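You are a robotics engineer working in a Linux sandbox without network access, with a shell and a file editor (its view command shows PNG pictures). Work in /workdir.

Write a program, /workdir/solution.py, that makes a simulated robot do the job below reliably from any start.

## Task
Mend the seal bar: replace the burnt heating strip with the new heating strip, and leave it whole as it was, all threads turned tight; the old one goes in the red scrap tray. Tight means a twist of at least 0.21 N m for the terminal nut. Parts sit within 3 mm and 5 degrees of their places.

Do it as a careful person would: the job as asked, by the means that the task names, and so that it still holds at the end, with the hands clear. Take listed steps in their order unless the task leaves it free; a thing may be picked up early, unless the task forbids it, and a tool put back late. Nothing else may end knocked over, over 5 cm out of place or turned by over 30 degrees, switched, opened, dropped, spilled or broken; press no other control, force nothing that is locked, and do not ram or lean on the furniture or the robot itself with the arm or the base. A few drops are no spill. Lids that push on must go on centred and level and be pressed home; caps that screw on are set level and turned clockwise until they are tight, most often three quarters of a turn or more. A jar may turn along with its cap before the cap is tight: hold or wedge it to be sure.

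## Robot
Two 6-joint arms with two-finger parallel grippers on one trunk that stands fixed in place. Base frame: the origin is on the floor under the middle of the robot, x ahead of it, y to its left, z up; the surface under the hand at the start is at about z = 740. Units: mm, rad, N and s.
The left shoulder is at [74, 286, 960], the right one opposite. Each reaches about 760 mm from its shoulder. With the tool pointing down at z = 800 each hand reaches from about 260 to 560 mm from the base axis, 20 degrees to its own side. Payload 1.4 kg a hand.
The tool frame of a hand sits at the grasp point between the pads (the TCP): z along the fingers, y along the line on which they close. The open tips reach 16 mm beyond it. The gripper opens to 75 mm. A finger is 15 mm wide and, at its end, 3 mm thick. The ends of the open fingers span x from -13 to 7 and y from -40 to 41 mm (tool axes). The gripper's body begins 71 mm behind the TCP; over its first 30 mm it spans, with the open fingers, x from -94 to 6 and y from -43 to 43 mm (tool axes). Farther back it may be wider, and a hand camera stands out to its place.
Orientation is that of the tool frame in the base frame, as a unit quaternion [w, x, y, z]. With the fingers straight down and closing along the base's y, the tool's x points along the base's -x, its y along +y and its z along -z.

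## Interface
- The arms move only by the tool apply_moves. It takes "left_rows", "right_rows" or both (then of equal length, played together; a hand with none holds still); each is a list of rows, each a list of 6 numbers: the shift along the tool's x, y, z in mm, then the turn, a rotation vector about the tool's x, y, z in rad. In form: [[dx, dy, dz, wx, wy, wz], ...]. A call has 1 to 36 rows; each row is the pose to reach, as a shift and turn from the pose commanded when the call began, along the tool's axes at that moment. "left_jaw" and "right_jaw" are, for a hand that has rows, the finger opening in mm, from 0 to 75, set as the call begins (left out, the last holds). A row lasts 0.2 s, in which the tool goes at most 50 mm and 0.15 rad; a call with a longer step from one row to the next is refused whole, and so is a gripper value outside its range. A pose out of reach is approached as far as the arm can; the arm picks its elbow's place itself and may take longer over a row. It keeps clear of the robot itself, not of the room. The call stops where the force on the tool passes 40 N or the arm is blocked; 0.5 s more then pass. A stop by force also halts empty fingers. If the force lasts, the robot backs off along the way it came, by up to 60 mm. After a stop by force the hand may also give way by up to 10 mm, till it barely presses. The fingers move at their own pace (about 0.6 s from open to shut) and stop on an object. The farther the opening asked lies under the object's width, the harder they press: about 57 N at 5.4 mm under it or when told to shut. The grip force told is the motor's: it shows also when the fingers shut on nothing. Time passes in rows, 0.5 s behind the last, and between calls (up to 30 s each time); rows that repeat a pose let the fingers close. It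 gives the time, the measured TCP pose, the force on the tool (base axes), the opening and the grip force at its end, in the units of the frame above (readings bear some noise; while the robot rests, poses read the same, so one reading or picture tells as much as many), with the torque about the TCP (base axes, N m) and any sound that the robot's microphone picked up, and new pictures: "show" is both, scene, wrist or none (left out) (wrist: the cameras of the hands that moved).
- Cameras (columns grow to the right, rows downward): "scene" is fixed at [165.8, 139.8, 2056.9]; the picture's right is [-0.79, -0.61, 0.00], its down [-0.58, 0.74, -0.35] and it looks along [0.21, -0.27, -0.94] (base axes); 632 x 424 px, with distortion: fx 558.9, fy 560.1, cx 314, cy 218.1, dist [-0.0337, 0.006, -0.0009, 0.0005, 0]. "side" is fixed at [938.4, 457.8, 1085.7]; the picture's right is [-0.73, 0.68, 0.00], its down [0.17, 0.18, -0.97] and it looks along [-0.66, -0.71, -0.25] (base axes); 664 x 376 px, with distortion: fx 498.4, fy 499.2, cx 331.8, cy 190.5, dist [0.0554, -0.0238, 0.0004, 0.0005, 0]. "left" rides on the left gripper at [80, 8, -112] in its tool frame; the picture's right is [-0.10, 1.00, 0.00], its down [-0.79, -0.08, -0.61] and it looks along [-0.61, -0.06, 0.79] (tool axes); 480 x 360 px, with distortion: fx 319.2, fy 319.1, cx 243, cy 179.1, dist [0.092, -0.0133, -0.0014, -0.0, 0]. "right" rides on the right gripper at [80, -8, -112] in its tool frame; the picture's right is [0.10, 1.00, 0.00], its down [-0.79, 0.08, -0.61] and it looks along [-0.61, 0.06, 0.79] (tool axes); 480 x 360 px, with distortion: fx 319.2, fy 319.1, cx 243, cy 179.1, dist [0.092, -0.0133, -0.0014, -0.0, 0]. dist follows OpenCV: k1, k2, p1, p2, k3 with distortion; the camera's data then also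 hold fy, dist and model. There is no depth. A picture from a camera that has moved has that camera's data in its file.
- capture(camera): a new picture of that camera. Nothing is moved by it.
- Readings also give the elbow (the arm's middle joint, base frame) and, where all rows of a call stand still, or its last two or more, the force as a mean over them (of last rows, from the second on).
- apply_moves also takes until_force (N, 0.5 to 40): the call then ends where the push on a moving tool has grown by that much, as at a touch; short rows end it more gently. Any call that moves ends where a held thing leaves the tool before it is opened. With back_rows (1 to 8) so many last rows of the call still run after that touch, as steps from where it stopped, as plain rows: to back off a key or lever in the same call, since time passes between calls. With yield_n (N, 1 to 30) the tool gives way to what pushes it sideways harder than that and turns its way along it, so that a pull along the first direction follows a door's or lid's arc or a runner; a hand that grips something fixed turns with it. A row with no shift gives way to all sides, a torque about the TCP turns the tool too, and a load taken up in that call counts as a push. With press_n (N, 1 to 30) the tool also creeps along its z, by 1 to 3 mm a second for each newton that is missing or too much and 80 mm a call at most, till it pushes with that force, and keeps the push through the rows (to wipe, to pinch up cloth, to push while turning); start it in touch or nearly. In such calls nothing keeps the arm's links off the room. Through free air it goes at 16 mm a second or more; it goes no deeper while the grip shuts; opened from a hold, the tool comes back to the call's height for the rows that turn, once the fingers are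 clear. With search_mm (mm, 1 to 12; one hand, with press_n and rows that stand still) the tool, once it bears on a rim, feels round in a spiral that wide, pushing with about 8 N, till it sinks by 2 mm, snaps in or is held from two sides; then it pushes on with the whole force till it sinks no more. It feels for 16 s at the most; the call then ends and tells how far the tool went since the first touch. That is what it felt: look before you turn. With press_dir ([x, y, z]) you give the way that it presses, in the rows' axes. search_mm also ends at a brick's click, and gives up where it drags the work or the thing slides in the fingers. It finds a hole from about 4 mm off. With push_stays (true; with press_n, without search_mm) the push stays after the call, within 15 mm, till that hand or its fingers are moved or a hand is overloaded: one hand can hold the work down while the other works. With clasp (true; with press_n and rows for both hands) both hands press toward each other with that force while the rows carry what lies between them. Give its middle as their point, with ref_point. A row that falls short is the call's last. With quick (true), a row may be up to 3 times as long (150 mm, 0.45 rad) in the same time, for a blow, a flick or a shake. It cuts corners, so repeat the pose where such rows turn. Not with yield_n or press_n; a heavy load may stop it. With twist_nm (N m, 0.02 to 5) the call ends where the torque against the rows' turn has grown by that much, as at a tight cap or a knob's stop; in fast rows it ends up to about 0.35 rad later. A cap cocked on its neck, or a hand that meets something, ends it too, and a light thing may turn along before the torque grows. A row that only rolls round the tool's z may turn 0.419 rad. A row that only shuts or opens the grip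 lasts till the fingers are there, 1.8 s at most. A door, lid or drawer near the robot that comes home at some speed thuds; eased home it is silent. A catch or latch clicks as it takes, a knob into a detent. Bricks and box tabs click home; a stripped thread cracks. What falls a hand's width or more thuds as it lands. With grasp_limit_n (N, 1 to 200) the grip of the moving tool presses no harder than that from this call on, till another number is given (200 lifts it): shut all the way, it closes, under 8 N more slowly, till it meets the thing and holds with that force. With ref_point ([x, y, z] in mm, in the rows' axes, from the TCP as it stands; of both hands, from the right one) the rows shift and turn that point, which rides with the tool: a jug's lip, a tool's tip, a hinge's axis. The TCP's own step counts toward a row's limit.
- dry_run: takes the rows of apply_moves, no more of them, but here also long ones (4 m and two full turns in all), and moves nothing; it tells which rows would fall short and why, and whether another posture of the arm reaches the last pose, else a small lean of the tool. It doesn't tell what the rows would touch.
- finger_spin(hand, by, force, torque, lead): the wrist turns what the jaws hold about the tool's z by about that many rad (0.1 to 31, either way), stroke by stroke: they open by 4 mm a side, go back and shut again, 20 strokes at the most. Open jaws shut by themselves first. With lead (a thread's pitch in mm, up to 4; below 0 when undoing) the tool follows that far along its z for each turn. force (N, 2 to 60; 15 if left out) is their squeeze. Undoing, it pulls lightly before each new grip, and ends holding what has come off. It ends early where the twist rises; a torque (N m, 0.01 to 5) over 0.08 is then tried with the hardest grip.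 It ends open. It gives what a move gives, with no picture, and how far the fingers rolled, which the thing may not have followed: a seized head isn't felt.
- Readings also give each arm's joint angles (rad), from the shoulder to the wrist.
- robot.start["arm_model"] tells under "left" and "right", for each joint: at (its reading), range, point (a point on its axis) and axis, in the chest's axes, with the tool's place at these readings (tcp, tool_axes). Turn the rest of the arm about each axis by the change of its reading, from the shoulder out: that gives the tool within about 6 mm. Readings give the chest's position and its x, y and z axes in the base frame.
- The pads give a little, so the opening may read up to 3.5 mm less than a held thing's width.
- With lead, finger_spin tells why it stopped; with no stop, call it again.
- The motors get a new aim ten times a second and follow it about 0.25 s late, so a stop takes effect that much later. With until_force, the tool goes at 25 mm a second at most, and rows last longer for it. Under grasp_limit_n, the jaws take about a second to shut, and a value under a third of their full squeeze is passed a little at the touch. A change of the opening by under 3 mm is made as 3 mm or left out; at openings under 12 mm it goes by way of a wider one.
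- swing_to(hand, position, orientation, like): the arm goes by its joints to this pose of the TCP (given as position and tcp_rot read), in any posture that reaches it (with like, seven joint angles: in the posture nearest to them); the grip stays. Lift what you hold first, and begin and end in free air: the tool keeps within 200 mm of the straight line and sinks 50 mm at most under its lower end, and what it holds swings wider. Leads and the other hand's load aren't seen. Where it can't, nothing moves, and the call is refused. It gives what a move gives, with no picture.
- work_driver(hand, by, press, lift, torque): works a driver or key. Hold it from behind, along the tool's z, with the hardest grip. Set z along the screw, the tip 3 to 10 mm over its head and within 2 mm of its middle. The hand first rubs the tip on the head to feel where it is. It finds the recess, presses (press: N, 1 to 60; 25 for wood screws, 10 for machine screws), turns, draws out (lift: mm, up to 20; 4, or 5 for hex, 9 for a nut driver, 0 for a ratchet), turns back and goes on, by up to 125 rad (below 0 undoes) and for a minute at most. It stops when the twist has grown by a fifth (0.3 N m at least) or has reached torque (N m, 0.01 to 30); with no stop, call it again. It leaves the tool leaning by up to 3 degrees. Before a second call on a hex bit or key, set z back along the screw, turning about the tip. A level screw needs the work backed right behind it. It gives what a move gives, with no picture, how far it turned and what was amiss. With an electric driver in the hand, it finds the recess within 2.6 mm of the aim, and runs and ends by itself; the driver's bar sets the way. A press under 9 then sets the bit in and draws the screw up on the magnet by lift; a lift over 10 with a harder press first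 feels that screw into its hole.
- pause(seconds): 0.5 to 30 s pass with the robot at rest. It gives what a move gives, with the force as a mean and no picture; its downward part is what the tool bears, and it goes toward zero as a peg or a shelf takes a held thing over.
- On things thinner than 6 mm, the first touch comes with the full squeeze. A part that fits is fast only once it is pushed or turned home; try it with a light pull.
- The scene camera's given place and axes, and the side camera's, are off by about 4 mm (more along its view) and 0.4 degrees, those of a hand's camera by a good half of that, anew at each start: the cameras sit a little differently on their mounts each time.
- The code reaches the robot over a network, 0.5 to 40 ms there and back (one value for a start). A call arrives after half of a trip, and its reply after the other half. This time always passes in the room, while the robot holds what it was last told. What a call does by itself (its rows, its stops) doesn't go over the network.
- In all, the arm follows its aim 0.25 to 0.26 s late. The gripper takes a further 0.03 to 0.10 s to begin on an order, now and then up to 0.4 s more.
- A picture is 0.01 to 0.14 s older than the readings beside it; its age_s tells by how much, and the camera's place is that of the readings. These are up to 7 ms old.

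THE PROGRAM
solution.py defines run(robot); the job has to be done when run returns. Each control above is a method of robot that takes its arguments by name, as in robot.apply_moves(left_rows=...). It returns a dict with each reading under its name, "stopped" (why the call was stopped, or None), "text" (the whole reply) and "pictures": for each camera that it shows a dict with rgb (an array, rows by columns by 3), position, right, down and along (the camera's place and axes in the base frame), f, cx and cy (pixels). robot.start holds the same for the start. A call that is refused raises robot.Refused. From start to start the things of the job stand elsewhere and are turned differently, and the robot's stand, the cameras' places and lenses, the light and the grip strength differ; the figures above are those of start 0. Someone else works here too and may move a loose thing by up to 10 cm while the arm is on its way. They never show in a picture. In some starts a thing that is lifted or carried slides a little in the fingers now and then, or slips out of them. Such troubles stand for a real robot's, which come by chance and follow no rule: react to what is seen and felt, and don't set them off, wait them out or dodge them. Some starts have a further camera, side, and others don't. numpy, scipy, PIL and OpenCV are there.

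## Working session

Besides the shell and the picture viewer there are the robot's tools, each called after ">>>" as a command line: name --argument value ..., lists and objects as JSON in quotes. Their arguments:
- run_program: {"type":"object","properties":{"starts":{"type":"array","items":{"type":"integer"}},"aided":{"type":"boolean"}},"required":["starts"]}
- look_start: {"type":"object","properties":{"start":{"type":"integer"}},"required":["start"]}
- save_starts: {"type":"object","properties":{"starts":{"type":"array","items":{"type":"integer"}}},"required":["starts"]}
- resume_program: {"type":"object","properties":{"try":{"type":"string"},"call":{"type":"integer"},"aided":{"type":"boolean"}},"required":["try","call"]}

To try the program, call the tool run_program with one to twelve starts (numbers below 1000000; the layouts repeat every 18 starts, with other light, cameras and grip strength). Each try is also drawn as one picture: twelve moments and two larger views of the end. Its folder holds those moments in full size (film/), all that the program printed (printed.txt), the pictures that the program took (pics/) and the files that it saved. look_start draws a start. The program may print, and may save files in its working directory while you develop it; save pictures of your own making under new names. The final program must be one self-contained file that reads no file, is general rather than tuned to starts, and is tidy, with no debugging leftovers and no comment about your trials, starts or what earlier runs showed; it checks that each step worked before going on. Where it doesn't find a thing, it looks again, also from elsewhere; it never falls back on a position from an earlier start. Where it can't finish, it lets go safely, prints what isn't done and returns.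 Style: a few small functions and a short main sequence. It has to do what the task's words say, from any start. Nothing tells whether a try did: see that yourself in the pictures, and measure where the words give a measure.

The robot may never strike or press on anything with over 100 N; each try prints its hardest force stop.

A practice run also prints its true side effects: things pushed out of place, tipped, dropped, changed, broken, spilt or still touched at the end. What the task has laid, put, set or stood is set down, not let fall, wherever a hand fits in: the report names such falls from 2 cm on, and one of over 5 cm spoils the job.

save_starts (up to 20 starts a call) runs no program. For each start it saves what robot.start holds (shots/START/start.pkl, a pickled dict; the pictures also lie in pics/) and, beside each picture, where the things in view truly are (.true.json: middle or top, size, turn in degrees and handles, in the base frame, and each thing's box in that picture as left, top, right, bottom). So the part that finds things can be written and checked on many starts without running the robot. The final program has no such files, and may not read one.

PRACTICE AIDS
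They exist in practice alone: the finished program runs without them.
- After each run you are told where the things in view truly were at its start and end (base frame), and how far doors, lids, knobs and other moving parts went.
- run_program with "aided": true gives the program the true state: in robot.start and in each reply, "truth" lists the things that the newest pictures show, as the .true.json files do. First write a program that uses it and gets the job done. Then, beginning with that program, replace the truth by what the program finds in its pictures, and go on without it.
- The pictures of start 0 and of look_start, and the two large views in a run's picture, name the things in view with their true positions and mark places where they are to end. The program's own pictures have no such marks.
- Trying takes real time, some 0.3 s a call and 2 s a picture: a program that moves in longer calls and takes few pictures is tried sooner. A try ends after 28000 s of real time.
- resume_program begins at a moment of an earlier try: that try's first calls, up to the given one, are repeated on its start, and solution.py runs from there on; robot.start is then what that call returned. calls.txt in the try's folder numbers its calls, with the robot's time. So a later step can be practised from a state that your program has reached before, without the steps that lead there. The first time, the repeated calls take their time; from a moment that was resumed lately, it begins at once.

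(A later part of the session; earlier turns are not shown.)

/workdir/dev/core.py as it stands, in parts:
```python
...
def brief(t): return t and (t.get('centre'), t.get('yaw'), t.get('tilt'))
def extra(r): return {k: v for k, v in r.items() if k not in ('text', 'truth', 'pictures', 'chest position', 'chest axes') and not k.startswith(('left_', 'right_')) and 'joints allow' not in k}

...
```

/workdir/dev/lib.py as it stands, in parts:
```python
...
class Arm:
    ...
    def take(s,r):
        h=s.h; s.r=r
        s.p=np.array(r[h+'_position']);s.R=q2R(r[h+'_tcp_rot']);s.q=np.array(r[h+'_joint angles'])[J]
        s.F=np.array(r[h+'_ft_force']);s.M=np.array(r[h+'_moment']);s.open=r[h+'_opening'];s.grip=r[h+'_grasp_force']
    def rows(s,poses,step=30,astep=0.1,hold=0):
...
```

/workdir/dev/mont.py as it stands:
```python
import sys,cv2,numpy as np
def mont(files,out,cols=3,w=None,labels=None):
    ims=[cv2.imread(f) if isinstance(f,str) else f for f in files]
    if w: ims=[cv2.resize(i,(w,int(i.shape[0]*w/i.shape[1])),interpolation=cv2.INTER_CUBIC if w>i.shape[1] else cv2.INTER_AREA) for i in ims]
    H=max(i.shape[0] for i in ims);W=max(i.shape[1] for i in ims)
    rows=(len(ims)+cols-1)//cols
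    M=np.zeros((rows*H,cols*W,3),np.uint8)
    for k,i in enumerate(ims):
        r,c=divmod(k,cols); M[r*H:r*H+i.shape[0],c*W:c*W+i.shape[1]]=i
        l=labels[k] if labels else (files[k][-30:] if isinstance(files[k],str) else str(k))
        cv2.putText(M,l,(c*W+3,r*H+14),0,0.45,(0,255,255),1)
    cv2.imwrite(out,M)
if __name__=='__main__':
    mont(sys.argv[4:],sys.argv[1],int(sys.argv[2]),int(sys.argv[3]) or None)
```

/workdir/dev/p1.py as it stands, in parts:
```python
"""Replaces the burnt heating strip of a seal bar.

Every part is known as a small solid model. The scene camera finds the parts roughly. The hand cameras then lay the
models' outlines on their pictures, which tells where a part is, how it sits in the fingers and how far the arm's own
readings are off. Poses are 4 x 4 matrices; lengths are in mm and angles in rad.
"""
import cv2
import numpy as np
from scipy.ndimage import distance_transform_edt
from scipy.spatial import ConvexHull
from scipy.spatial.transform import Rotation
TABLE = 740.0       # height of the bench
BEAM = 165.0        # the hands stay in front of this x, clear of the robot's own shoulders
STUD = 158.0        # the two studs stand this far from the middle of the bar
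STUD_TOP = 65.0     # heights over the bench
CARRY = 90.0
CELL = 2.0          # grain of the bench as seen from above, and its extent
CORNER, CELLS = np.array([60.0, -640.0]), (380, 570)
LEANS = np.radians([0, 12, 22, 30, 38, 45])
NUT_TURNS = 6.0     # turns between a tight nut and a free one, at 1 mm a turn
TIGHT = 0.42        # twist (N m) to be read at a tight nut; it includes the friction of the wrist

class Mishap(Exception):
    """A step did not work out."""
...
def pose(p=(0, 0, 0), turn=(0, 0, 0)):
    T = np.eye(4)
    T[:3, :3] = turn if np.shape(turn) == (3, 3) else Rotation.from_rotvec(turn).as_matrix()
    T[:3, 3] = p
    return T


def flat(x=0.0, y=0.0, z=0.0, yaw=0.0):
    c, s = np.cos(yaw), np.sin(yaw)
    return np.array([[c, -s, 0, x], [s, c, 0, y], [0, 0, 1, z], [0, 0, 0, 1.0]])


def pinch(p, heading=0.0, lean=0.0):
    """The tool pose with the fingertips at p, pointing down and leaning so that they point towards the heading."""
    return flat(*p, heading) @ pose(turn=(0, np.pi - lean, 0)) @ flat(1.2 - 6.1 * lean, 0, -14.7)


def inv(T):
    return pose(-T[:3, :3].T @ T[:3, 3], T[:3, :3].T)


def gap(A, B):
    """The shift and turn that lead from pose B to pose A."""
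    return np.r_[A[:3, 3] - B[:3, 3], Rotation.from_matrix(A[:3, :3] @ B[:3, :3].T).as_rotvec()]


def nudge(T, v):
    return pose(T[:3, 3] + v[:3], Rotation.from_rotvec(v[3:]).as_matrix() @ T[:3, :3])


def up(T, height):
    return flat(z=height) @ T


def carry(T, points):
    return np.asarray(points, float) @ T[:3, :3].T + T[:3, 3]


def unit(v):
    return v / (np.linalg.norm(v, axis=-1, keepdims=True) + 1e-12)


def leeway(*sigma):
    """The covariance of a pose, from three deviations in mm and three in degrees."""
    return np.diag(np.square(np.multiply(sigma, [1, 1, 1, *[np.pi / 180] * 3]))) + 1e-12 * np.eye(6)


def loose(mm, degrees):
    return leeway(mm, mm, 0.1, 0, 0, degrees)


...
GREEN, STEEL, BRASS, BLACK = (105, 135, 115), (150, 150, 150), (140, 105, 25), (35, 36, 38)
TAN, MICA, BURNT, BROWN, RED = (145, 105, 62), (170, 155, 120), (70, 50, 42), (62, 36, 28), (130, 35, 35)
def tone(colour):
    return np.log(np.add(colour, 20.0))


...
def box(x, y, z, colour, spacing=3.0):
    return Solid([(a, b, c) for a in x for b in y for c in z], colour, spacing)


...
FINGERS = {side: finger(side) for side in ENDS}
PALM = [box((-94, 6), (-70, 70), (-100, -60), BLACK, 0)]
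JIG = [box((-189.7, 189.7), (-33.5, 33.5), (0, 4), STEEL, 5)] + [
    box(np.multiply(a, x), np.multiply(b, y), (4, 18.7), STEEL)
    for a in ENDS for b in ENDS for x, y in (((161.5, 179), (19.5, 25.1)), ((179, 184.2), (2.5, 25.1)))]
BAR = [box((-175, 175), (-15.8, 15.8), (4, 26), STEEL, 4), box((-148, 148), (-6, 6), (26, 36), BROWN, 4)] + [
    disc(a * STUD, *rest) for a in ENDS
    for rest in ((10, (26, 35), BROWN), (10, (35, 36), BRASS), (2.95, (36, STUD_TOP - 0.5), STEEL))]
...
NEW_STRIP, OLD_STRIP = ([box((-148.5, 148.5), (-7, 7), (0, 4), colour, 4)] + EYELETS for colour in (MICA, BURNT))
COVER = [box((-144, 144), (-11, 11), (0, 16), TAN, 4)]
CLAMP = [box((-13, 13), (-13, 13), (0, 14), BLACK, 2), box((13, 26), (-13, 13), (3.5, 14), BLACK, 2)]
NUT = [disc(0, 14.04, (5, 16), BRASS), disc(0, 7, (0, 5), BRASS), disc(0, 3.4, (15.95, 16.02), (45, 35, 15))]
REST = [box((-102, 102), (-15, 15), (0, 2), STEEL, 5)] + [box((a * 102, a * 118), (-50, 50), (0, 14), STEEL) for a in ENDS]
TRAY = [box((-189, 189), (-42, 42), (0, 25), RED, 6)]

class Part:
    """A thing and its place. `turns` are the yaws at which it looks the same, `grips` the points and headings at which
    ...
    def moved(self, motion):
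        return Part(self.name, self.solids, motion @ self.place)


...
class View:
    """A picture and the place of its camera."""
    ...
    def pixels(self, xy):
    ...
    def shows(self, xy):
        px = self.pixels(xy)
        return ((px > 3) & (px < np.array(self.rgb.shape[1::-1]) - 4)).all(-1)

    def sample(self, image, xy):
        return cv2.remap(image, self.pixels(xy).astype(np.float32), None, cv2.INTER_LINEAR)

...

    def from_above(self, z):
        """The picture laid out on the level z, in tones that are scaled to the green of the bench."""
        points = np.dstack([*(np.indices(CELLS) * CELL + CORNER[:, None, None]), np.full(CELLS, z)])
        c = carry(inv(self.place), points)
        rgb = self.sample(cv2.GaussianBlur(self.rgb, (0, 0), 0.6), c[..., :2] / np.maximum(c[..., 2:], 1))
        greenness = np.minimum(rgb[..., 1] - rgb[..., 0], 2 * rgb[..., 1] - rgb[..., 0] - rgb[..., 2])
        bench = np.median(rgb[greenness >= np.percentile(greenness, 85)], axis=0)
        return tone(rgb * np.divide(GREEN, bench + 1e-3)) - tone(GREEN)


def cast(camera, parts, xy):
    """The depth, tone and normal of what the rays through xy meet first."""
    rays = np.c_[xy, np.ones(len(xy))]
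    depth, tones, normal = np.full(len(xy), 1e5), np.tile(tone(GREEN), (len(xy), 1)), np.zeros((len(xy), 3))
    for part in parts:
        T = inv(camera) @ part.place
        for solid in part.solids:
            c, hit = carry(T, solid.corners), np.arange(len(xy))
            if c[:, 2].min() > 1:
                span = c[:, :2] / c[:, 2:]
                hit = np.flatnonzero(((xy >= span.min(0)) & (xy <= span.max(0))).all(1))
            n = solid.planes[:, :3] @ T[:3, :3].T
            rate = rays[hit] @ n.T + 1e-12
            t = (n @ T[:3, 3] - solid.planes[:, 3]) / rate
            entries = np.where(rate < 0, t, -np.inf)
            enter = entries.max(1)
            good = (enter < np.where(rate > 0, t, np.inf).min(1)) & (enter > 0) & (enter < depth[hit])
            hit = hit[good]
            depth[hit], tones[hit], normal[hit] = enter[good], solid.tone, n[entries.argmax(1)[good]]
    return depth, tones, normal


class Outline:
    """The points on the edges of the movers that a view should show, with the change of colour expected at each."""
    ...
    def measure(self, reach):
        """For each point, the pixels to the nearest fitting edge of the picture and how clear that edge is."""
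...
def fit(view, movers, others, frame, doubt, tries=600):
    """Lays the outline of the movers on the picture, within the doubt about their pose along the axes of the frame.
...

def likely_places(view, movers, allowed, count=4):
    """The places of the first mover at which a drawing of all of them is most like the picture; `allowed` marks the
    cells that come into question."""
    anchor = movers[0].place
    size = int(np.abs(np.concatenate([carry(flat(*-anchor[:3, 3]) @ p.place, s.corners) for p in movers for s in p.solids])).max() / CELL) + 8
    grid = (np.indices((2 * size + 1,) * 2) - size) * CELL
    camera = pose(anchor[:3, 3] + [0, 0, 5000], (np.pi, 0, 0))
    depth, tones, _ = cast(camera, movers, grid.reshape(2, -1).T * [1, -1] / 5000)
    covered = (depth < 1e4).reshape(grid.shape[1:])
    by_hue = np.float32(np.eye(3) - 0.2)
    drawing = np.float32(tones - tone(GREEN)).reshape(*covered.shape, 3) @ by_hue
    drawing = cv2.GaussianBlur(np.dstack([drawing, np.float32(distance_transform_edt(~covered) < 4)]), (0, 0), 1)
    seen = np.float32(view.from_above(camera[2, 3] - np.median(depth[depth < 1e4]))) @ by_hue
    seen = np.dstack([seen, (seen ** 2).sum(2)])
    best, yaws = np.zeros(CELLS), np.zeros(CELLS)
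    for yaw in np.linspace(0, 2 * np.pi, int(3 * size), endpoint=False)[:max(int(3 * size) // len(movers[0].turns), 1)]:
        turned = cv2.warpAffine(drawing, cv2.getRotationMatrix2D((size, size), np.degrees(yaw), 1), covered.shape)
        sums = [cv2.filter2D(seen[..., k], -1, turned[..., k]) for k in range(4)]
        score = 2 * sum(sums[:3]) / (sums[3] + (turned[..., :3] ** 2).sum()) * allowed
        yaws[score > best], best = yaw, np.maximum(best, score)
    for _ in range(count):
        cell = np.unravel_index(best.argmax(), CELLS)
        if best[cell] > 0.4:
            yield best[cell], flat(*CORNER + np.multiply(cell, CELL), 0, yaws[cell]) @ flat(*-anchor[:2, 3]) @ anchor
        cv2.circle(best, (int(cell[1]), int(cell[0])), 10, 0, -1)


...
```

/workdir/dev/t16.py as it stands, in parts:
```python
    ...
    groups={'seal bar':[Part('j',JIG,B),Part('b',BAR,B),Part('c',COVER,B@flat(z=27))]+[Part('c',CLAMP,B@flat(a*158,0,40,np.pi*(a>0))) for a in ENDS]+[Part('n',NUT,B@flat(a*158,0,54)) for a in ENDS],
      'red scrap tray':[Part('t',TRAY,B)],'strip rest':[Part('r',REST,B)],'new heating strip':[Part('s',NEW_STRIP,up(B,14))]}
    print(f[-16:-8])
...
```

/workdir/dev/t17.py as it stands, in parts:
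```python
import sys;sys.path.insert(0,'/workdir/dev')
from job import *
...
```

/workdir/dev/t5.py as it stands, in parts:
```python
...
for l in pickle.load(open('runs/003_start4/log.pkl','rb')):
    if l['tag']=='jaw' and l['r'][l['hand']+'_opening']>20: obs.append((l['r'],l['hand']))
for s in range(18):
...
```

View /workdir/view/m1.png

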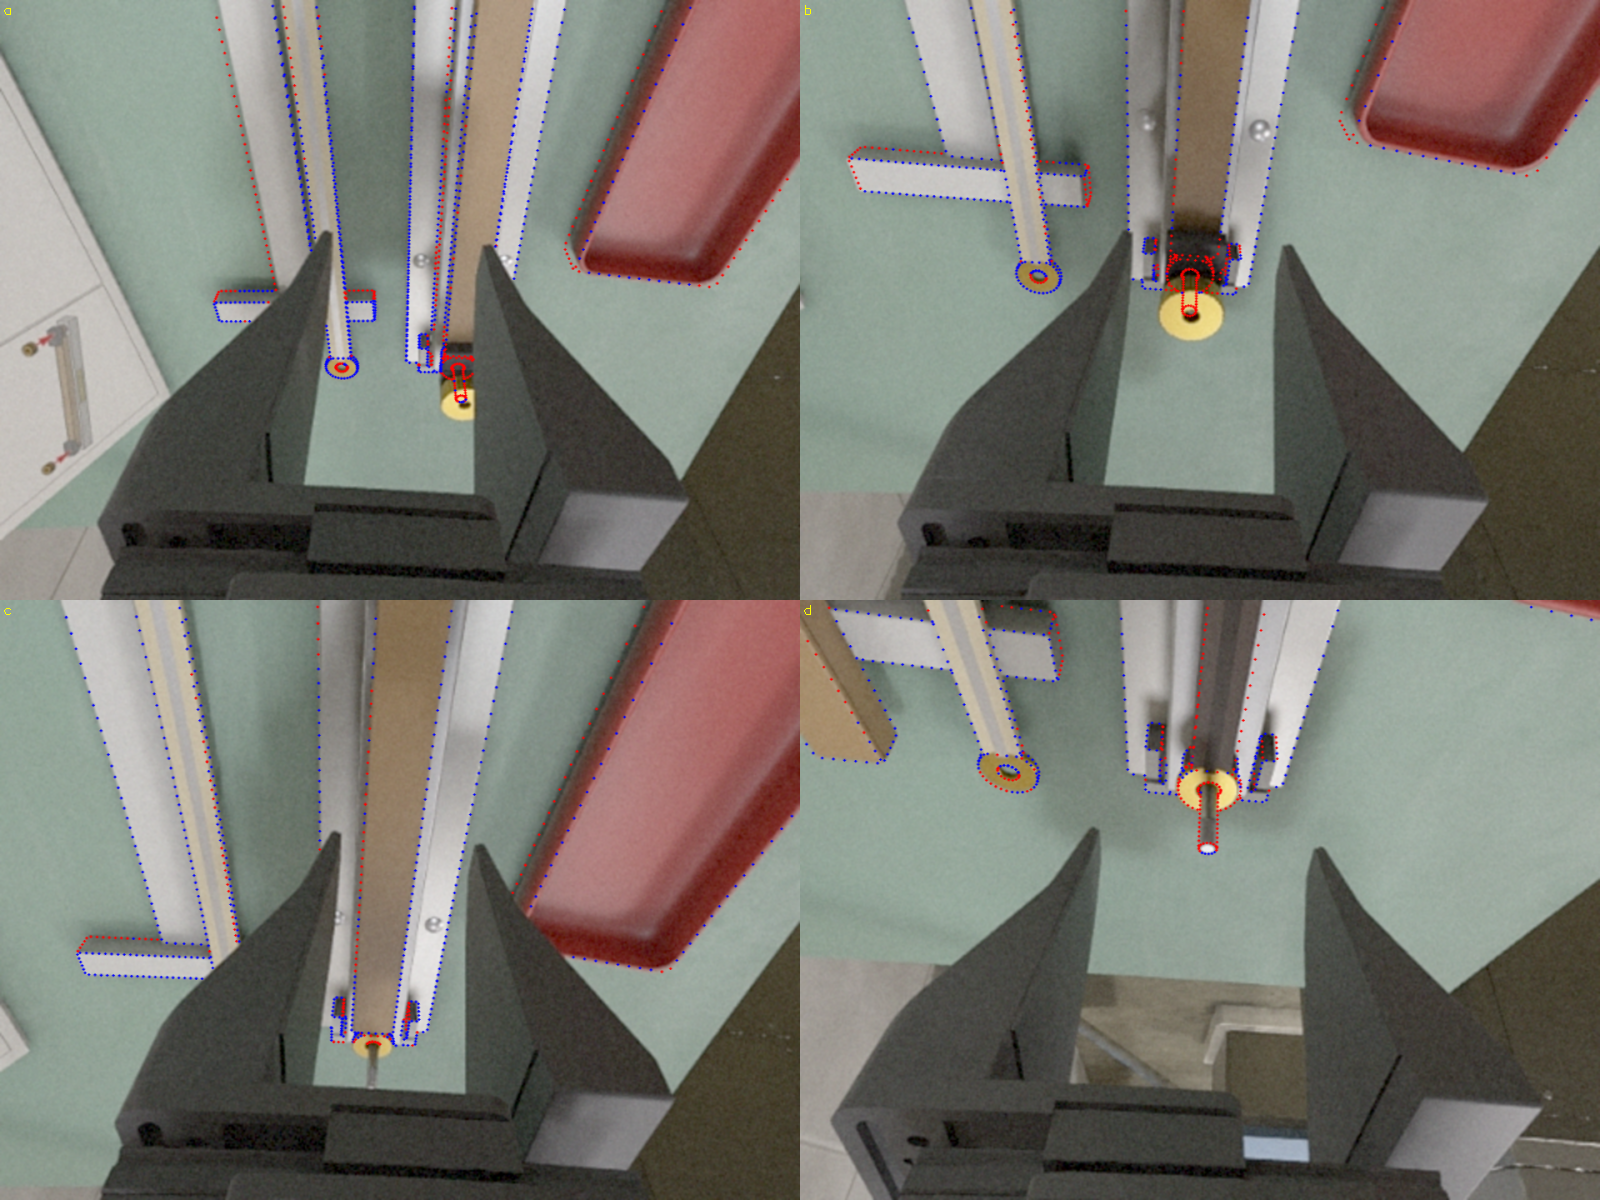

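```bash
cd /workdir && python - <<'E'
s=open('dev/p1.py').read()
s=s.replace('''REST = [box((-102, 102), (-15, 15), (0, 2), STEEL, 5)]''','''REST = [box((-102, 102), (-13, 13), (0, 3), STEEL, 5)]''')
s=s.replace('''TRAY = [box((-189, 189), (-42, 42), (0, 25), RED, 6)]''','''TRAY = [box((-186, 186), (-39, 39), (0, 4), RED, 0)] + [
    box(np.multiply(a, x), np.multiply(a, y), (0, 25), RED, 6)
    for a in ENDS for x, y in (((-184, 184), (38, 41.5)), ((186, 189.5), (-36, 36)))]''')
s=s.replace('''CELL = 2.0          # grain of the bench as seen from above, and its extent
CORNER, CELLS = np.array([60.0, -640.0]), (380, 570)''','''CELL = 3.0          # grain of the map of the bench
MAP = np.mgrid[60:820:CELL, -640:500:CELL].transpose(1, 2, 0)''')
s=s.replace("BEAM = 165.0        # the hands stay in front of this x, clear of the robot's own shoulders","BEAM = (180, 915)   # the beam that bears the arms, with some room round it, ends at this x and z")
s=s.replace("from scipy.spatial import ConvexHull","from scipy.spatial import ConvexHull")
s=s.replace("import cv2\n","from itertools import product\n\nimport cv2\n",1)
a=s.index('    def from_above');b=s.index('def cast(')
s=s[:a]+'''    def from_above(self, z):
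        """The picture laid out on the map at the level z, in tones relative to the bench's green; nan where unseen."""
        c = carry(inv(self.place), np.insert(MAP, 2, z, axis=2))
        xy = c[..., :2] / np.maximum(c[..., 2:], 1)
        rgb, shown = self.sample(cv2.GaussianBlur(self.rgb, (0, 0), 0.7), xy), self.shows(xy)
        greenness = 3 * rgb[..., 1] - 2 * rgb[..., 0] - rgb[..., 2]
        bench = np.median(rgb[shown & (greenness >= np.percentile(greenness[shown], 80))], axis=0)
        return np.where(shown[..., None], tone(rgb * np.divide(GREEN, bench)) - tone(GREEN), np.nan)


'''+s[b:]
a=s.index('def likely_places')
s=s[:a]+'''def likely_places(view, movers, allowed):
    """Some places for the first mover, in the allowed cells of the map, at which a drawing of all the movers is most
    like the picture; each comes with its likeness."""
    origin = movers[0].place[:3, 3]
    corners = np.concatenate([carry(part.place, solid.corners) for part in movers for solid in part.solids])
    size = int(np.linalg.norm(corners - origin, axis=1).max() / CELL) + 6
    grid = (np.indices((2 * size + 1,) * 2) - size) * CELL
    depth, tones, _ = cast(pose(origin + [0, 0, 5000], (np.pi, 0, 0)), movers, grid.reshape(2, -1).T * [1, -1] / 5000)
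    empty, by_hue = (depth > 1e4).reshape(grid.shape[1:]), np.eye(3) - 0.2
    drawing = np.dstack([(tones - tone(GREEN)).reshape(*empty.shape, 3) @ by_hue, distance_transform_edt(empty) < 3])
    drawing = cv2.GaussianBlur(np.float32(drawing), (0, 0), 0.7)
    seen = np.nan_to_num(view.from_above(origin[2] + 5000 - np.median(depth[depth < 1e4]))) @ by_hue
    seen = np.float32(np.dstack([seen, (seen ** 2).sum(2)]))
    best, yaws = np.zeros((2, *MAP.shape[:2]))
    for yaw in np.arange(0, 2 * np.pi / len(movers[0].turns), 2.0 / size):
        turned = cv2.warpAffine(drawing, cv2.getRotationMatrix2D((size, size), np.degrees(yaw), 1), empty.shape)
        sums = [cv2.filter2D(seen[..., k], -1, turned[..., k]) for k in range(4)]
        likeness = allowed * 2 * sum(sums[:3]) / (sums[3] + (turned[..., :3] ** 2).sum())
        yaws[likeness > best], best = yaw, np.maximum(best, likeness)
    for _ in range(4):
        cell = np.unravel_index(best.argmax(), best.shape)
        if best[cell] > 0.35:
            yield best[cell], flat(*MAP[cell], 0, yaws[cell]) @ flat(*-origin[:2]) @ movers[0].place
        best[np.linalg.norm(MAP - MAP[cell], axis=2) < 20] = 0


def search(view, movers, others, allowed):
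    """How surely the picture shows the movers anywhere in the allowed cells, and the motion that brings them there."""
    found = [(0.0, np.eye(4))]
    for likeness, place in likely_places(view, movers, allowed):
        rough = place @ inv(movers[0].place)
        fine, share, _ = fit(view, [part.moved(rough) for part in movers], others, pose(place[:3, 3]), loose(6, 1.5))
        found.append(((likeness + share) / 2, fine @ rough))
    return max(found, key=lambda f: f[0])
'''
open('dev/p1.py','w').write(s)
E
cat > dev/p2.py <<'E'


# ---------------------------------------------------------------- the arms

class Errors:
    """Learns from sightings how far a hand truly is from where it is read: a Gaussian process over offsets of the
    joints, which change with the posture and partly with each move, and over an offset of the whole stand."""
    FIXED = np.r_[np.radians([1, 1, 1, 2, 2.5, 3]), 8, 8, 4, np.radians([0.1, 0.1, 1])] ** 2
    BY_POSTURE = np.r_[np.radians([0.15, 0.3, 0.3, 0.4, 0.4, 0.4]), np.zeros(6)] ** 2
    PASSING = np.r_[np.radians([0.1, 0.08, 0.08, 0.15, 0.25, 0.25]), np.zeros(6)] ** 2

    def __init__(self):
        self.states, self.errors, self.noises = [np.zeros((0, 6)), np.zeros(0), np.zeros((0, 6, 12))], [], []
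        self.inverse, self.weights = np.zeros((0, 0)), np.zeros(0)

    def kinship(self, a, b):
        apart = ((a[0][:, None] - b[0]) ** 2).sum(2)[..., None]
        fresh = 0.7 ** np.abs(a[1][:, None] - b[1])[..., None]
        shared = self.FIXED + self.BY_POSTURE * np.exp(-apart) + self.PASSING * np.exp(-10 * apart) * fresh
        blocks = (a[2][:, None] * shared[:, :, None]) @ b[2].transpose(0, 2, 1)
        return blocks.transpose(0, 2, 1, 3).reshape(6 * len(a[0]), 6 * len(b[0]))

    def mean(self, state):
        return self.kinship(state, self.states) @ self.weights

    def doubt(self, state):
        k = self.kinship(state, self.states)
        return self.kinship(state, state) - k @ self.inverse @ k.T

    def learn(self, state, error, noise):
        self.states = [np.concatenate(pair)[-120:] for pair in zip(self.states, state)]
        self.errors, self.noises = [*self.errors, error][-120:], [*self.noises, noise][-120:]
        self.inverse = np.linalg.inv(self.kinship(self.states, self.states) + block_diag(*self.noises))
        self.weights = self.inverse @ np.concatenate(self.errors)


class Arm:
    """One arm. Its goals are true poses of the tool; it allows for the errors of its readings and for friction."""
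    JOINTS = [0, 1, 3, 4, 5, 6]
    PLAY = 0.003    # backlash of the first joint

    def __init__(self, robot, side, waiting):
        start, model = robot.start, robot.start["arm_model"][side]
        chest = pose(start["chest position"], Rotation.from_matrix(np.transpose(start["chest axes"])).as_matrix())
        self.robot, self.side, self.waiting = robot, side, waiting
        self.zero, self.limits, axes, points = (np.array(model[k])[self.JOINTS] for k in ("at", "range", "axis", "point"))
        self.axes, self.points = unit(axes @ chest[:3, :3].T), carry(chest, points)
        self.tool = chest @ pose(model["tcp"], Rotation.from_matrix(np.transpose(model["tool_axes"])).as_matrix())
        self.errors, self.moves, self.bias, self.link = Errors(), 0, np.zeros(6), self.zero[0]
        self.load, self.hold, self.tucked = None, None, False
        self.aim = self.read(start)
        self.mount = inv(self.where()) @ View(start["pictures"][side]).place

    def chain(self, q):
        """The tool's pose as read at the joint angles q, and its Jacobian."""
        T, axes, points = np.eye(4), [], []
        for axis, point, R in zip(self.axes, self.points, Rotation.from_rotvec(self.axes * (q - self.zero)[:, None]).as_matrix()):
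            axes.append(T[:3, :3] @ axis)
            points.append(carry(T, point))
            T = T @ pose(point - R @ point, R)
        T = T @ self.tool
        return T, np.c_[np.cross(axes, T[:3, 3] - np.array(points)), axes].T

    def solve(self, goal, q, rounds=30):
        """Joint angles near q at which the tool is read at the goal, and by how much they miss it."""
        scale = np.array([1, 1, 1, 200, 200, 200.0])
        for _ in range(rounds):
            T, J = self.chain(q)
            miss, J = gap(goal, T) * scale, J * scale[:, None]
            if np.linalg.norm(miss) < 0.02:
                break
            step = np.linalg.solve(J.T @ J + 9 * np.eye(6), J.T @ miss)
            q = np.clip(q + step * min(1, 0.5 / np.abs(step).max()), *self.limits.T)
            q[2] = max(q[2], 0.3)
        return q, np.linalg.norm(miss)

    def bearing(self, p):
        return np.arctan2(p[1] - self.points[0, 1], p[0] - self.points[0, 0])

    def strain(self, T, heights):
        """How badly a pose of the tool suits the arm: stretched, twisted, near the robot or near other things."""
        camera, *palm = carry(T, [(97, 0, -111), (-94, 35, -56), (-94, -35, -56)])
        bearing = self.bearing(T[:3, 3])
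        backwards = (flat(yaw=-bearing) @ T)[1, 1] < -0.3
        far = np.linalg.norm(carry(T, (0, 0, -200))[:2] - self.points[0, :2]) > 540
        if backwards or far or T[0, 3] < BEAM[0] + 20 or (camera[::2] < BEAM).all():
            return np.inf
        q, miss = self.solve(T, np.array([bearing * self.axes[0, 2], 0.6, 1.4, 1.0, np.pi / 2, 0]), 12)
        if miss > 0.5 or (np.abs(q[:, None] - self.limits) < 0.17).any():
            return np.inf
        cramped = any(p[2] < heights[cell_of(p)] + 5 for p in (camera, *palm))
        return 6 * max(0, 1.2 - q[2]) ** 2 + 0.15 * q[5] ** 2 + (max(0, 260 - T[0, 3]) / 70) ** 2 + 3 * cramped

    def read(self, reply):
        """Takes in the readings of a reply and gives the angles of the motors."""
        def get(name):
            return np.array(reply[f"{self.side}_{name}"], float)
        T = pose(get("position"), Rotation.from_quat(np.roll(get("tcp_rot"), -1)).as_matrix())
        motors = self.solve(T, get("joint angles")[self.JOINTS])[0]
        self.link = np.clip(self.link, motors[0] - self.PLAY, motors[0] + self.PLAY)
        self.q, self.opening, self.twist = np.r_[self.link, motors[1:]], float(get("opening")), get("moment")[2]
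        self.place_load()
        return motors

    def state(self, q):
        T, J = self.chain(q)
        return q[None], np.array([self.moves]), np.c_[J, levered(T[:3, 3] - [400, 0, TABLE])][None]

    def where(self):
        return nudge(self.chain(self.q)[0], self.errors.mean(self.state(self.q)))

    def place_load(self):
        if self.load:
            self.load.place = self.where() @ self.hold

    def hand(self):
        T = self.where()
        return [Part("finger", FINGERS[s], T @ flat(y=s * self.opening / 2)) for s in ENDS] + [Part("palm", PALM, T)]

    def track(self, goals, pace):
        """The joint angles along a way through the goals that curves round the shoulder."""
        T, q, path, shoulder = self.where(), self.q, [], self.points[0]
        for goal in goals:
            a, b, v = self.bearing(T[:3, 3]), self.bearing(goal[:3, 3]), gap(goal, T)
            start, end = inv(flat(*shoulder, a)) @ T, inv(flat(*shoulder, b)) @ goal
            count = int(max(np.linalg.norm(v[:3]) / pace, np.linalg.norm(v[3:]) / 0.14)) + 1
            for k in np.arange(1, count + 1) / count:
                point = flat(*shoulder, a + (b - a) * k) @ nudge(start, gap(end, start) * k)
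                for _ in range(2):
                    q, miss = self.solve(nudge(point, -self.errors.mean(self.state(q))), q)
                if miss > 25:
                    raise Mishap(f"the {self.side} arm cannot reach its goal")
                path.append(q)
            T = goal
        return path

    def led(self, path):
        """Adds to each joint the lead that its friction asks for."""
        reach = np.linalg.norm(self.where()[:2, 3] - self.points[0, :2])
        slack = np.array([6.5, 3 + 0.025 * reach, 7, 5, 5.7, 5.3]) * 1e-3
        lead, aims = np.clip(self.aim - self.bias - self.q, -slack, slack), []
        for before, q in zip([self.q] + path, path):
            lead = np.clip(lead + (q - before) / 0.0015 * slack, -slack, slack)
            aims.append(q + lead + self.bias)
        return aims

    def split(self, a, b):
        v = gap(self.chain(a)[0], self.chain(b)[0])
        if np.linalg.norm(v[:3]) < 48 and np.linalg.norm(v[3:]) < 0.148:
            return [b]
        return self.split(a, (a + b) / 2) + self.split((a + b) / 2, b)

    def send(self, aims, **options):
        """Plays the aims of the joints as rows. Gives why they were stopped, if they were."""
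        steps = [q for a, b in zip([self.aim] + aims, aims) for q in self.split(a, b)]
        for first in range(0, len(steps), 36):
            back, batch = inv(self.chain(self.aim)[0]), steps[first:first + 36]
            rows = [gap(back @ self.chain(q)[0], np.eye(4)).round(7).tolist() for q in batch]
            reply = self.robot.apply_moves(**{f"{self.side}_rows": rows}, **options)
            for q in [] if reply["stopped"] else batch:
                self.link = np.clip(self.link, q[0] - 2 * self.PLAY, q[0] + 2 * self.PLAY)
            self.moves += 1
            motors = self.read(reply)
            self.aim = motors if reply["stopped"] else batch[-1]
            if reply["stopped"]:
                return reply["stopped"]
        return None

    def move(self, *goals, pace=35.0, jaw=None, twist=None):
        """Sets the fingers, if asked to, and then passes through the goals. Only a given twist may cut that short."""
        path, options = self.track(goals, pace), {}
        if jaw is not None:
            options[f"{self.side}_jaw"] = float(jaw)
        if twist:
            options["twist_nm"] = twist
        stopped = self.send([self.aim] * (jaw is not None) + self.led(path), **options)
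        if stopped and not twist:
            raise Mishap(stopped)
        return path

    def goto(self, *goals, **options):
        """A move through free air, from which the arm also learns how it sags."""
        before = self.q
        target = self.move(*goals, **options)[-1]
        self.bias += 0.2 * np.clip(target - self.q, -0.006, 0.006) * (np.abs(self.q - before) > 0.004)

    def rise(self, pace=20.0):
        """Straight up, till the fingertips or what they hold can pass over everything on the bench."""
        lowest = self.load.place[2, 3] if self.load else self.where()[2, 3] - 15
        if lowest < TABLE + CARRY - 5:
            self.move(up(self.where(), TABLE + CARRY - lowest), pace=pace)

    def folded(self, bearing):
        return flat(*self.points[0, :2], 0, bearing) @ pinch((190, 0, TABLE + 250))

    def tuck(self, aside=0.0):
        """Folds the arm up near its shoulder, out of the way of the other arm and of the scene camera."""
        self.rise()
        self.goto(self.folded(self.bearing(self.where()[:3, 3])), self.folded(self.waiting + aside), pace=45)
        self.tucked = True

    def picture(self):
        view = View(self.robot.capture(camera=self.side)["pictures"][self.side], self.where() @ self.mount)
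        if not self.errors.errors:
            T, hand = self.where(), self.hand()
            motion, share, _ = fit(view, hand[:2], hand[2:], pose(view.place[:3, 3], T[:3, :3]), leeway(2.5, 2.5, 2.5, 0, 0, 0))
            if share > 0.35:
                self.mount = inv(motion @ T) @ view.place
                view.place = T @ self.mount
        return view

    def sight(self, view, movers, others, doubt, tries=600):
        """Fits standing parts to a picture of this hand's camera and shares the misfit out between the arm's error and
        the parts' place. Gives the motion that corrects that place, or None if the picture does not show them."""
        T, place, state = self.where(), movers[0].place, self.state(self.q)
        lever = levered(T[:3, 3] - place[:3, 3])
        theirs = lever @ doubt @ lever.T
        mine = 2 * self.errors.doubt(state) + leeway(0.4, 0.4, 0.4, 0.15, 0.15, 0.15)
        motion, share, info = fit(view, movers, others + self.hand(), pose(T[:3, 3]), mine + theirs, tries)
        if share < SEEN:
            return None
        noise = np.linalg.inv(info + np.linalg.inv(leeway(50, 50, 50, 10, 10, 10))) + leeway(0.15, 0.15, 0.15, 0.05, 0.05, 0.05)
        self.errors.learn(state, gap(inv(motion) @ T, self.chain(self.q)[0]), noise + theirs)
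        self.place_load()
        view.place = self.where() @ self.mount
        free = np.diag(doubt) > np.diag(leeway(0.2, 0.2, 0.2, 0.01, 0.01, 0.01))
        return nudge(place, gap(self.where() @ inv(T) @ motion @ place, place) * free) @ inv(place)

    def sight_load(self, view, others):
        """Finds how the load sits in the fingers; it may have slid."""
        frame, others = self.where() @ flat(z=12), others + self.hand()
        fits = [fit(view, [self.load], others, frame, leeway(slide, 0.4, slide, 0.7, slide, 0.7), 1000) for slide in (1.5, 5)]
        motion, share, _ = fits[int(fits[1][1] > fits[0][1] + 0.08)]
        if share < SEEN:
            raise Mishap(f"the {self.load.name} is not seen in the fingers")
        self.hold = inv(self.where()) @ motion @ self.load.place
        self.place_load()
E
cat > dev/p3.py <<'E'


# ---------------------------------------------------------------- the bench

class Bench:
    """What is on the bench, and what the arms can do with it."""

    def __init__(self, robot):
        self.robot, self.arms = robot, [Arm(robot, "left", 0.0), Arm(robot, "right", -1.45)]
        self.jig, self.bar = Part("jig", JIG), Part("seal bar", BAR, seat=flat())
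        self.tray, self.rest = Part("scrap tray", TRAY), Part("strip rest", REST)
        self.new = Part("new strip", NEW_STRIP, width=14, grips=[((-134, 0, -4), 0)], seat=flat(z=36))
        self.old = Part("burnt strip", OLD_STRIP, width=14, grips=[((x, 0, -3), 0) for x in (-40, 40, 100)], seat=flat(z=36))
        self.cover = Part("cover", COVER, width=22, grips=[((-120, 0, 4), 0)], seat=flat(z=27))
        self.clamps = [Part("end clamp", CLAMP, turns=1, width=26, grips=[((2, 0, 4), 0), ((2, 0, 4), np.pi)],
                            seat=flat(end * STUD, 0, 40, np.pi * (end > 0))) for end in ENDS]
        self.nuts = [Part("terminal nut", NUT, turns=12, width=28, grips=[((0, 0, 6.5), 0)], seat=flat(end * STUD, 0, 54))
                     for end in ENDS]
        self.mounted = [self.bar, self.old, self.cover, *self.clamps, *self.nuts]
        self.parts, self.strange = [], np.zeros(MAP.shape[:2])

    def but(self, *parts):
        return [part for part in self.parts if part not in parts]

    def heights(self):
        """For each cell of the map, the top of the highest thing within 30 mm; unknown things count as tall."""
        top = TABLE + 300.0 * self.strange
        for part in self.parts:
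            for solid in part.solids:
                corners, inside = carry(part.place, solid.corners), np.zeros(top.shape, np.uint8)
                cv2.fillConvexPoly(inside, cv2.convexHull(np.int32([cell_of(c)[::-1] for c in corners])), 1)
                top = np.maximum(top, inside * corners[:, 2].max())
        return cv2.dilate(top, cv2.getStructuringElement(cv2.MORPH_ELLIPSE, (2 * int(30 / CELL) + 1,) * 2))

    # ------------------------------------------------------------ looking

    def overviews(self):
        """Pictures of the whole bench: by the scene camera with the idle arms tucked away, and with them elsewhere."""
        for aside in (0.0, -0.7):
            for arm in self.arms:
                if not arm.load and (aside or not arm.tucked):
                    arm.tuck(aside if arm.side == "left" else -aside)
            yield View(self.robot.capture(camera="scene")["pictures"]["scene"])
        for arm in self.arms:
            if not arm.load:
                arm.tuck()

    def find(self, movers, near=None, view=None):
        """Finds parts anywhere on the bench, or within reach of a place, and gives the picture that showed them."""
        allowed = MAP[..., 0] > 0 if near is None else np.linalg.norm(MAP - near[:2, 3], axis=2) < 140
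        for view in chain([view] if view else [], self.overviews()):
            worth, motion = search(view, movers, self.but(*movers), allowed)
            if worth > 0.55:
                for part in movers:
                    part.place = motion @ part.place
                self.parts = self.but(*movers) + movers
                return view
        raise Mishap(f"the {movers[0].name} is not to be seen")

    def survey(self):
        for part in self.mounted:
            part.place = up(part.seat, TABLE)
        self.jig.place, self.tray.place, self.rest.place, self.new.place = (flat(z=TABLE + z) for z in (0, 0, 0, 14))
        view = self.find([self.jig, *self.mounted])
        view = self.find([self.tray], view=view)
        view = self.find([self.new], view=view)
        view = self.find([self.rest], self.new.place, view)
        tones = cv2.medianBlur(np.float32(np.nan_to_num(view.from_above(TABLE), nan=-9)), 3)
        green = (np.abs(tones - tones.mean(2, keepdims=True)).max(2) < 0.07) & (np.abs(tones.mean(2) + 0.1) < 0.5)
        self.strange = cv2.morphologyEx(np.uint8(~green & (self.heights() == TABLE)), cv2.MORPH_OPEN, np.ones((3, 3)))

    def look(self, arm, *targets):
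        """Takes a picture by the hand, and by it corrects the arm, the bar, the targets and the load."""
        view = arm.picture()
        firm = [self.bar] + [nut for nut in self.nuts if nut in self.mounted and nut not in targets]
        arm.sight(view, [self.jig, *firm], self.but(self.jig, *firm), loose(0, 0), 600 if arm.errors.errors else 4000)
        if not arm.errors.errors:
            raise Mishap(f"the {arm.side} hand does not see the jig")
        motion = arm.sight(view, firm, self.but(*firm), loose(0.5, 0.15), 0)
        for part in self.mounted if motion is not None else []:
            part.place = motion @ part.place
        for part in targets:
            motion = arm.sight(view, [part], self.but(part), self.doubt(part))
            if motion is None:
                raise Mishap(f"the {part.name} is not seen at its place")
            part.place = motion @ part.place
        if arm.load:
            arm.sight_load(view, self.but(arm.load))

    def doubt(self, part):
        if part in self.mounted and part in self.nuts:
            return leeway(0.5, 0.5, 2, 0, 0, 0)
        return loose(1.5 if part in self.mounted else 3, 8 if part in self.clamps else 0 if part in self.nuts else 0.7)

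    def use(self, arm, p):
        """Clears the way for an arm to work at p. The first time, it learns its errors by looking at the jig."""
        for other in self.arms:
            if other is not arm and not other.tucked:
                other.tuck()
        arm.rise()
        if arm.tucked:
            arm.goto(arm.folded(np.clip(arm.bearing(p) * arm.axes[0, 2], 0, 1) * arm.axes[0, 2]), pace=45, jaw=45)
        arm.tucked = False
        if not arm.errors.errors:
            ends = [carry(self.bar.place, (x, 0, 30)) for x in (-130, 130)]
            for lean in LEANS[1:4]:
                end = min(ends, key=lambda e: abs(np.linalg.norm(e[:2] - arm.points[0, :2]) - 430))
                arm.goto(pinch(end, arm.bearing(end), lean) @ flat(z=-130))
                with suppress(Mishap):
                    return self.look(arm)

    # ------------------------------------------------------------ taking and putting

    def plan(self, part, support, places):
        """The arm, the grip and the one of the places on the support with which the part is moved most easily."""
        heights, best = self.heights(), (np.inf,)
        ways = sorted(((np.linalg.norm((support.place @ p - part.place)[:2, 3]) / 1000, p) for p in places), key=lambda w: w[0])
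        for lean, arm, (point, heading) in product(LEANS, self.arms, part.grips):
            grip = pinch(point, heading, lean)
            cost, turn = min(((arm.strain(part.place @ t @ grip, heights), t) for t in part.turns), key=lambda c: c[0])
            cost += lean ** 2 + 0.1 * arm.tucked
            for way, place in ways:
                if cost + way >= best[0]:
                    break
                total = cost + way + arm.strain(support.place @ place @ grip, heights)
                best = min(best, (total, arm, grip, turn, place), key=lambda b: b[0])
        if best[0] == np.inf:
            raise Mishap(f"neither arm can move the {part.name}")
        return best[1:]

    def approach(self, arm, part, grip):
        """Brings the open fingers round the part, looking on the way."""
        self.use(arm, part.place[:3, 3])
        high = up(part.place @ grip @ flat(z=-40), 20)
        arm.goto(up(high, max(0, TABLE + CARRY + 15 - high[2, 3])), jaw=part.width + 16)
        self.look(arm, part)
        arm.goto(up(part.place @ grip, 18), pace=20)
        self.look(arm, part)
        arm.goto(part.place @ grip, pace=6)

    def take(self, arm, part, grip):
        self.approach(arm, part, grip)
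        arm.move(jaw=0)
        if not -4 < arm.opening - part.width < 2:
            raise Mishap(f"the fingers missed the {part.name}")
        offset = gap(inv(arm.where()) @ part.place @ grip, np.eye(4)) * [1, 0, 1, 0, 1, 0]
        arm.load, arm.hold = part, nudge(np.eye(4), offset) @ inv(grip)
        self.mounted = [other for other in self.mounted if other is not part]
        arm.rise(pace=7)
        self.look(arm)

    def let_go(self, arm, place):
        """Opens the fingers with the load at the place, and looks whether it stays there."""
        part = arm.load
        arm.move(arm.where())
        arm.load, part.place = None, place
        arm.move(up(arm.where(), 25), pace=10, jaw=part.width + 16)
        self.look(arm, part)

    def put(self, arm, support, place):
        """Sets the load down at a place on the support."""
        def over(height):
            return up(support.place @ place, height) @ inv(arm.hold)
        arm.goto(over(TABLE + CARRY - (support.place @ place)[2, 3]))
        if support is self.tray:
            self.find([self.tray], self.tray.place)
        arm.goto(over(30), pace=20)
        self.look(arm, *[support] * (support is self.rest))
        arm.move(over(10), over(-4), pace=5)
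        self.let_go(arm, support.place @ place)

    def thread(self, arm, seat):
        """Lowers the load over a stud, or the cover over the strip, down to its seat. The end next to the fingers goes
        first, as the camera shows that one."""
        part = arm.load
        end = {self.new: -STUD, self.cover: -144}.get(part, 0)
        rim = (40 if part is self.cover else STUD_TOP) - seat[2, 3]
        floor = NUT_TURNS if part in self.nuts else 0

        def at(height, x=0.0, y=0.0, tilt=0.045, sway=0.0):
            slant = pose((end + x, y, height), (0, -tilt * (end != 0), sway)) @ flat(-end)
            return self.bar.place @ seat @ slant @ inv(arm.hold)

        def height():
            return carry(inv(self.bar.place @ seat) @ part.place, (end, 0, 0))[2]

        arm.goto(at(TABLE + CARRY + 5 - (self.bar.place @ seat)[2, 3]))
        self.look(arm)
        if part is self.cover:
            arm.goto(at(rim + 18), pace=15)
            self.look(arm)
        arm.move(at(rim + 8), at(rim - 8), pace=4)
        for radius in (2.0, 4.0, None):
            self.look(arm)
            if height() < rim - 3:
                break
            if radius is None:
                raise Mishap(f"the {part.name} does not go on")
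            turns = np.linspace(0, 4 * np.pi, 21)
            arm.move(*[at(rim - 8, *radius * np.sin(a / 4) * np.array([np.cos(a), np.sin(a)])) for a in turns])
        if end:
            steps = np.linspace(0, 1, 25)
            arm.move(*[at((rim - 8) * (1 - k) - 2 * k, tilt=0.045 - 0.06 * k, sway=0.02 * np.sin(np.pi * k ** 2) * np.sin(24 * k)) for k in steps])
        else:
            arm.move(at(floor - 3), pace=5)
        if height() > floor + 3.5:
            raise Mishap(f"the {part.name} does not go down")
        self.mounted.append(part)
        self.let_go(arm, up(self.bar.place @ seat, floor))

    def transfer(self, part, support, places):
        """Moves a part to one of the places on the support, and starts over if something goes wrong."""
        arm, grip, turn, place = self.plan(part, support, places)
        part.place = part.place @ turn
        self.take(arm, part, grip)
        if support is self.bar:
            self.thread(arm, place)
        else:
            self.put(arm, support, place)

    def park(self, part):
        """Lays a small part on a free patch of the bench."""
        free = distance_transform_edt(self.heights() == TABLE)[::10, ::10] * CELL > 14
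        spots = [flat(*p, TABLE, yaw) for p in MAP[::10, ::10][free] for yaw in np.arange(8) * np.pi / 4]
        self.transfer(part, self.jig, [inv(self.jig.place) @ spot for spot in spots])

    def park_cover(self):
        """Lays the cover on the strip rest, on the side that the new strip leaves free."""
        side = -np.sign((inv(self.rest.place) @ self.new.place)[1, 3])
        self.transfer(self.cover, self.rest, [flat(0, 25 * side, 14) @ turn for turn in self.cover.turns])

    def scrap(self):
        self.transfer(self.old, self.tray, [flat(z=5) @ turn for turn in self.old.turns])

    def refit(self, part):
        self.transfer(part, self.bar, [part.seat @ turn for turn in part.turns])

    # ------------------------------------------------------------ the nuts

    def face(self, nut, way):
        """Brings the hand that can turn the nut farthest round it. Gives the arm and the grips of one stroke, which
        runs anticlockwise for the way 1 and clockwise for -1."""
        heights, options = self.heights(), []
        nut.place = pose(nut.place[:3, 3])
        for arm, lean in product(self.arms, LEANS):
            grips = [pinch(nut.grips[0][0], arm.bearing(nut.place[:3, 3]) + way * h, lean) for h in np.linspace(-1.2, 1.2, 19)]
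            strains = np.array([arm.strain(nut.place @ grip, heights) for grip in grips])
            runs = label(strains < 2.2)[0]
            for run in range(1, runs.max() + 1):
                steps = np.flatnonzero(runs == run)
                options.append((len(steps) / 8 - strains[steps].mean() - lean ** 2, arm, grips[steps[0]:steps[-1] + 1]))
        _, arm, grips = max(options, key=lambda o: o[0], default=(0, None, []))
        if len(grips) < 4:
            raise Mishap("neither arm can turn the nut")
        self.use(arm, nut.place[:3, 3])
        for grip in grips[-1], grips[len(grips) // 2]:
            arm.goto(up(nut.place @ grip, 38), jaw=nut.width + 16)
            self.look(arm, nut)
        self.approach(arm, nut, grips[0])
        return arm, grips

    def stroke(self, arm, nut, grips, push=0.0, **options):
        """Shuts the fingers on the nut and turns it through the grips. Gives by how many turns."""
        before = arm.where()
        arm.move(*[up(nut.place @ grip, -push) for grip in grips[1:]], jaw=0, **options)
        if not -4 < arm.opening - nut.width < 2:
            raise Mishap("the fingers missed the nut")
        turns = gap(arm.where(), before)[5] / (2 * np.pi)
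        nut.place = up(nut.place, turns)
        nut.place[2, 3] = np.clip(nut.place[2, 3], TABLE + nut.seat[2, 3], TABLE + nut.seat[2, 3] + NUT_TURNS)
        return abs(turns)

    def swing_back(self, arm, nut, grips):
        """Opens the fingers and takes them back to the first grip, high enough to miss the clamp."""
        lifts = np.minimum(5, np.minimum(2.5 * np.arange(len(grips)), 1.5 * np.arange(len(grips))[::-1]))
        arm.move(*[up(nut.place @ grip, lift) for grip, lift in zip(grips[::-1], lifts)], jaw=nut.width + 12)

    def nut_height(self, arm, nut):
        """Lets go of the nut and sees how far it stands over its seat."""
        arm.move(up(arm.where(), 22), pace=10, jaw=nut.width + 16)
        self.look(arm, self.clamps[self.nuts.index(nut)], nut)
        return nut.place[2, 3] - TABLE - nut.seat[2, 3]

    def unscrew(self, nut):
        arm, grips = self.face(nut, 1)
        turns = self.stroke(arm, nut, grips, -0.3)
        while turns < NUT_TURNS + 0.5:
            self.swing_back(arm, nut, grips)
            turns += self.stroke(arm, nut, grips, -0.3)
        if self.nut_height(arm, nut) < NUT_TURNS - 2:
            raise Mishap("the nut has not come up")

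    def tighten(self, nut):
        arm, grips = self.face(nut, -1)
        turns = 0.0
        while turns < NUT_TURNS + 3:
            turns += self.stroke(arm, nut, grips, 2.0 if turns < 1.5 else 0.5, twist=0.2)
            T = arm.where()
            while arm.twist < TIGHT and gap(T, nut.place @ grips[-1])[5] > 0.04:
                T = pose(nut.place[:3, 3]) @ flat(yaw=-0.06) @ pose(-nut.place[:3, 3]) @ T
                arm.move(T)
            if arm.twist >= TIGHT:
                break
            self.swing_back(arm, nut, grips)
        tight = arm.twist >= TIGHT
        arm.move(arm.where())
        if self.nut_height(arm, nut) > 2 or not tight:
            raise Mishap("the nut has not come tight")

    def withdraw(self):
        for arm in self.arms:
            if not arm.tucked:
                arm.tuck()


def steps_of(bench):
    return [
        ("find the parts", bench.survey),
        *[step for nut in bench.nuts for step in (("unscrew a nut", bench.unscrew, nut), ("lay it aside", bench.park, nut))],
        *[("take off a clamp", bench.park, clamp) for clamp in bench.clamps],
        ("take off the cover", bench.park_cover),
        ("scrap the burnt strip", bench.scrap),
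        ("fit the new strip", bench.refit, bench.new),
        ("put the cover back", bench.refit, bench.cover),
        *[("put a clamp back", bench.refit, clamp) for clamp in bench.clamps],
        *[step for nut in bench.nuts for step in (("put a nut back", bench.refit, nut), ("tighten it", bench.tighten, nut))],
    ]


def run(robot):
    bench = Bench(robot)
    for name, step, *parts in steps_of(bench):
        step(*parts)
    bench.withdraw()
E
python - <<'E'
s=open('/workdir/dev/p1.py').read()
s=s.replace("from itertools import product\n","from contextlib import suppress\nfrom itertools import chain, product\n")
s=s.replace("from scipy.ndimage import distance_transform_edt\n","from scipy.linalg import block_diag\nfrom scipy.ndimage import distance_transform_edt, label\n")
s=s.replace("TIGHT = 0.42 ","SEEN = 0.45         # share of an outline that has to be found\nTIGHT = 0.42 ")
s=s.replace('''def leeway(*sigma)''','''def levered(v):
    """Maps a small motion about one point to the same motion about the point v away."""
    return np.block([[np.eye(3), np.cross(np.eye(3), v).T], [np.zeros((3, 3)), np.eye(3)]])


def cell_of(p):
    return tuple(np.clip(np.rint((p[:2] - MAP[0, 0]) / CELL), 0, np.array(MAP.shape[:2]) - 1).astype(int))


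def leeway(*sigma)''')
open('/workdir/dev/main.py','w').write(s+open('/workdir/dev/p2.py').read()+open('/workdir/dev/p3.py').read())
E
mv dev/p1.py dev/p2.py dev/p3.py dev/old/
cat > dev/dbg.py <<'E'
"dev wrapper: logging, overlays, checkpoints"
import sys,time,pickle,traceback
sys.path.insert(0,'/workdir/dev')
import main
from main import *
np.set_printoptions(suppress=True,precision=1,linewidth=220)
deg=np.radians
def overlay(view, movers, others=(), k=2, gain=0.7):
    o = Outline(view, list(movers), list(others))
    im = cv2.resize((255 * (view.rgb[..., ::-1] / 255) ** gain).astype(np.uint8), None, fx=k, fy=k, interpolation=cv2.INTER_CUBIC)
    if len(o.P):
        off, found = o.measure(2.5)
        for p, d, f in zip(view.pixels(o.xy), off, found):
            cv2.circle(im, tuple(np.round(((p + .5) * k - .5) * 8).astype(int)), 8, (255, 0, 0) if f > .4 and abs(d) < 1 else (0, 0, 255), -1, cv2.LINE_AA, 3)
    return im
def six(v): return '(%.1f %.1f %.1f|%.1f %.1f %.1f)'%(*v[:3],*np.degrees(v[3:]))
def yaw_of(T): return np.degrees(np.arctan2(T[1,0],T[0,0]))
class Logged:
    def __init__(s, robot):
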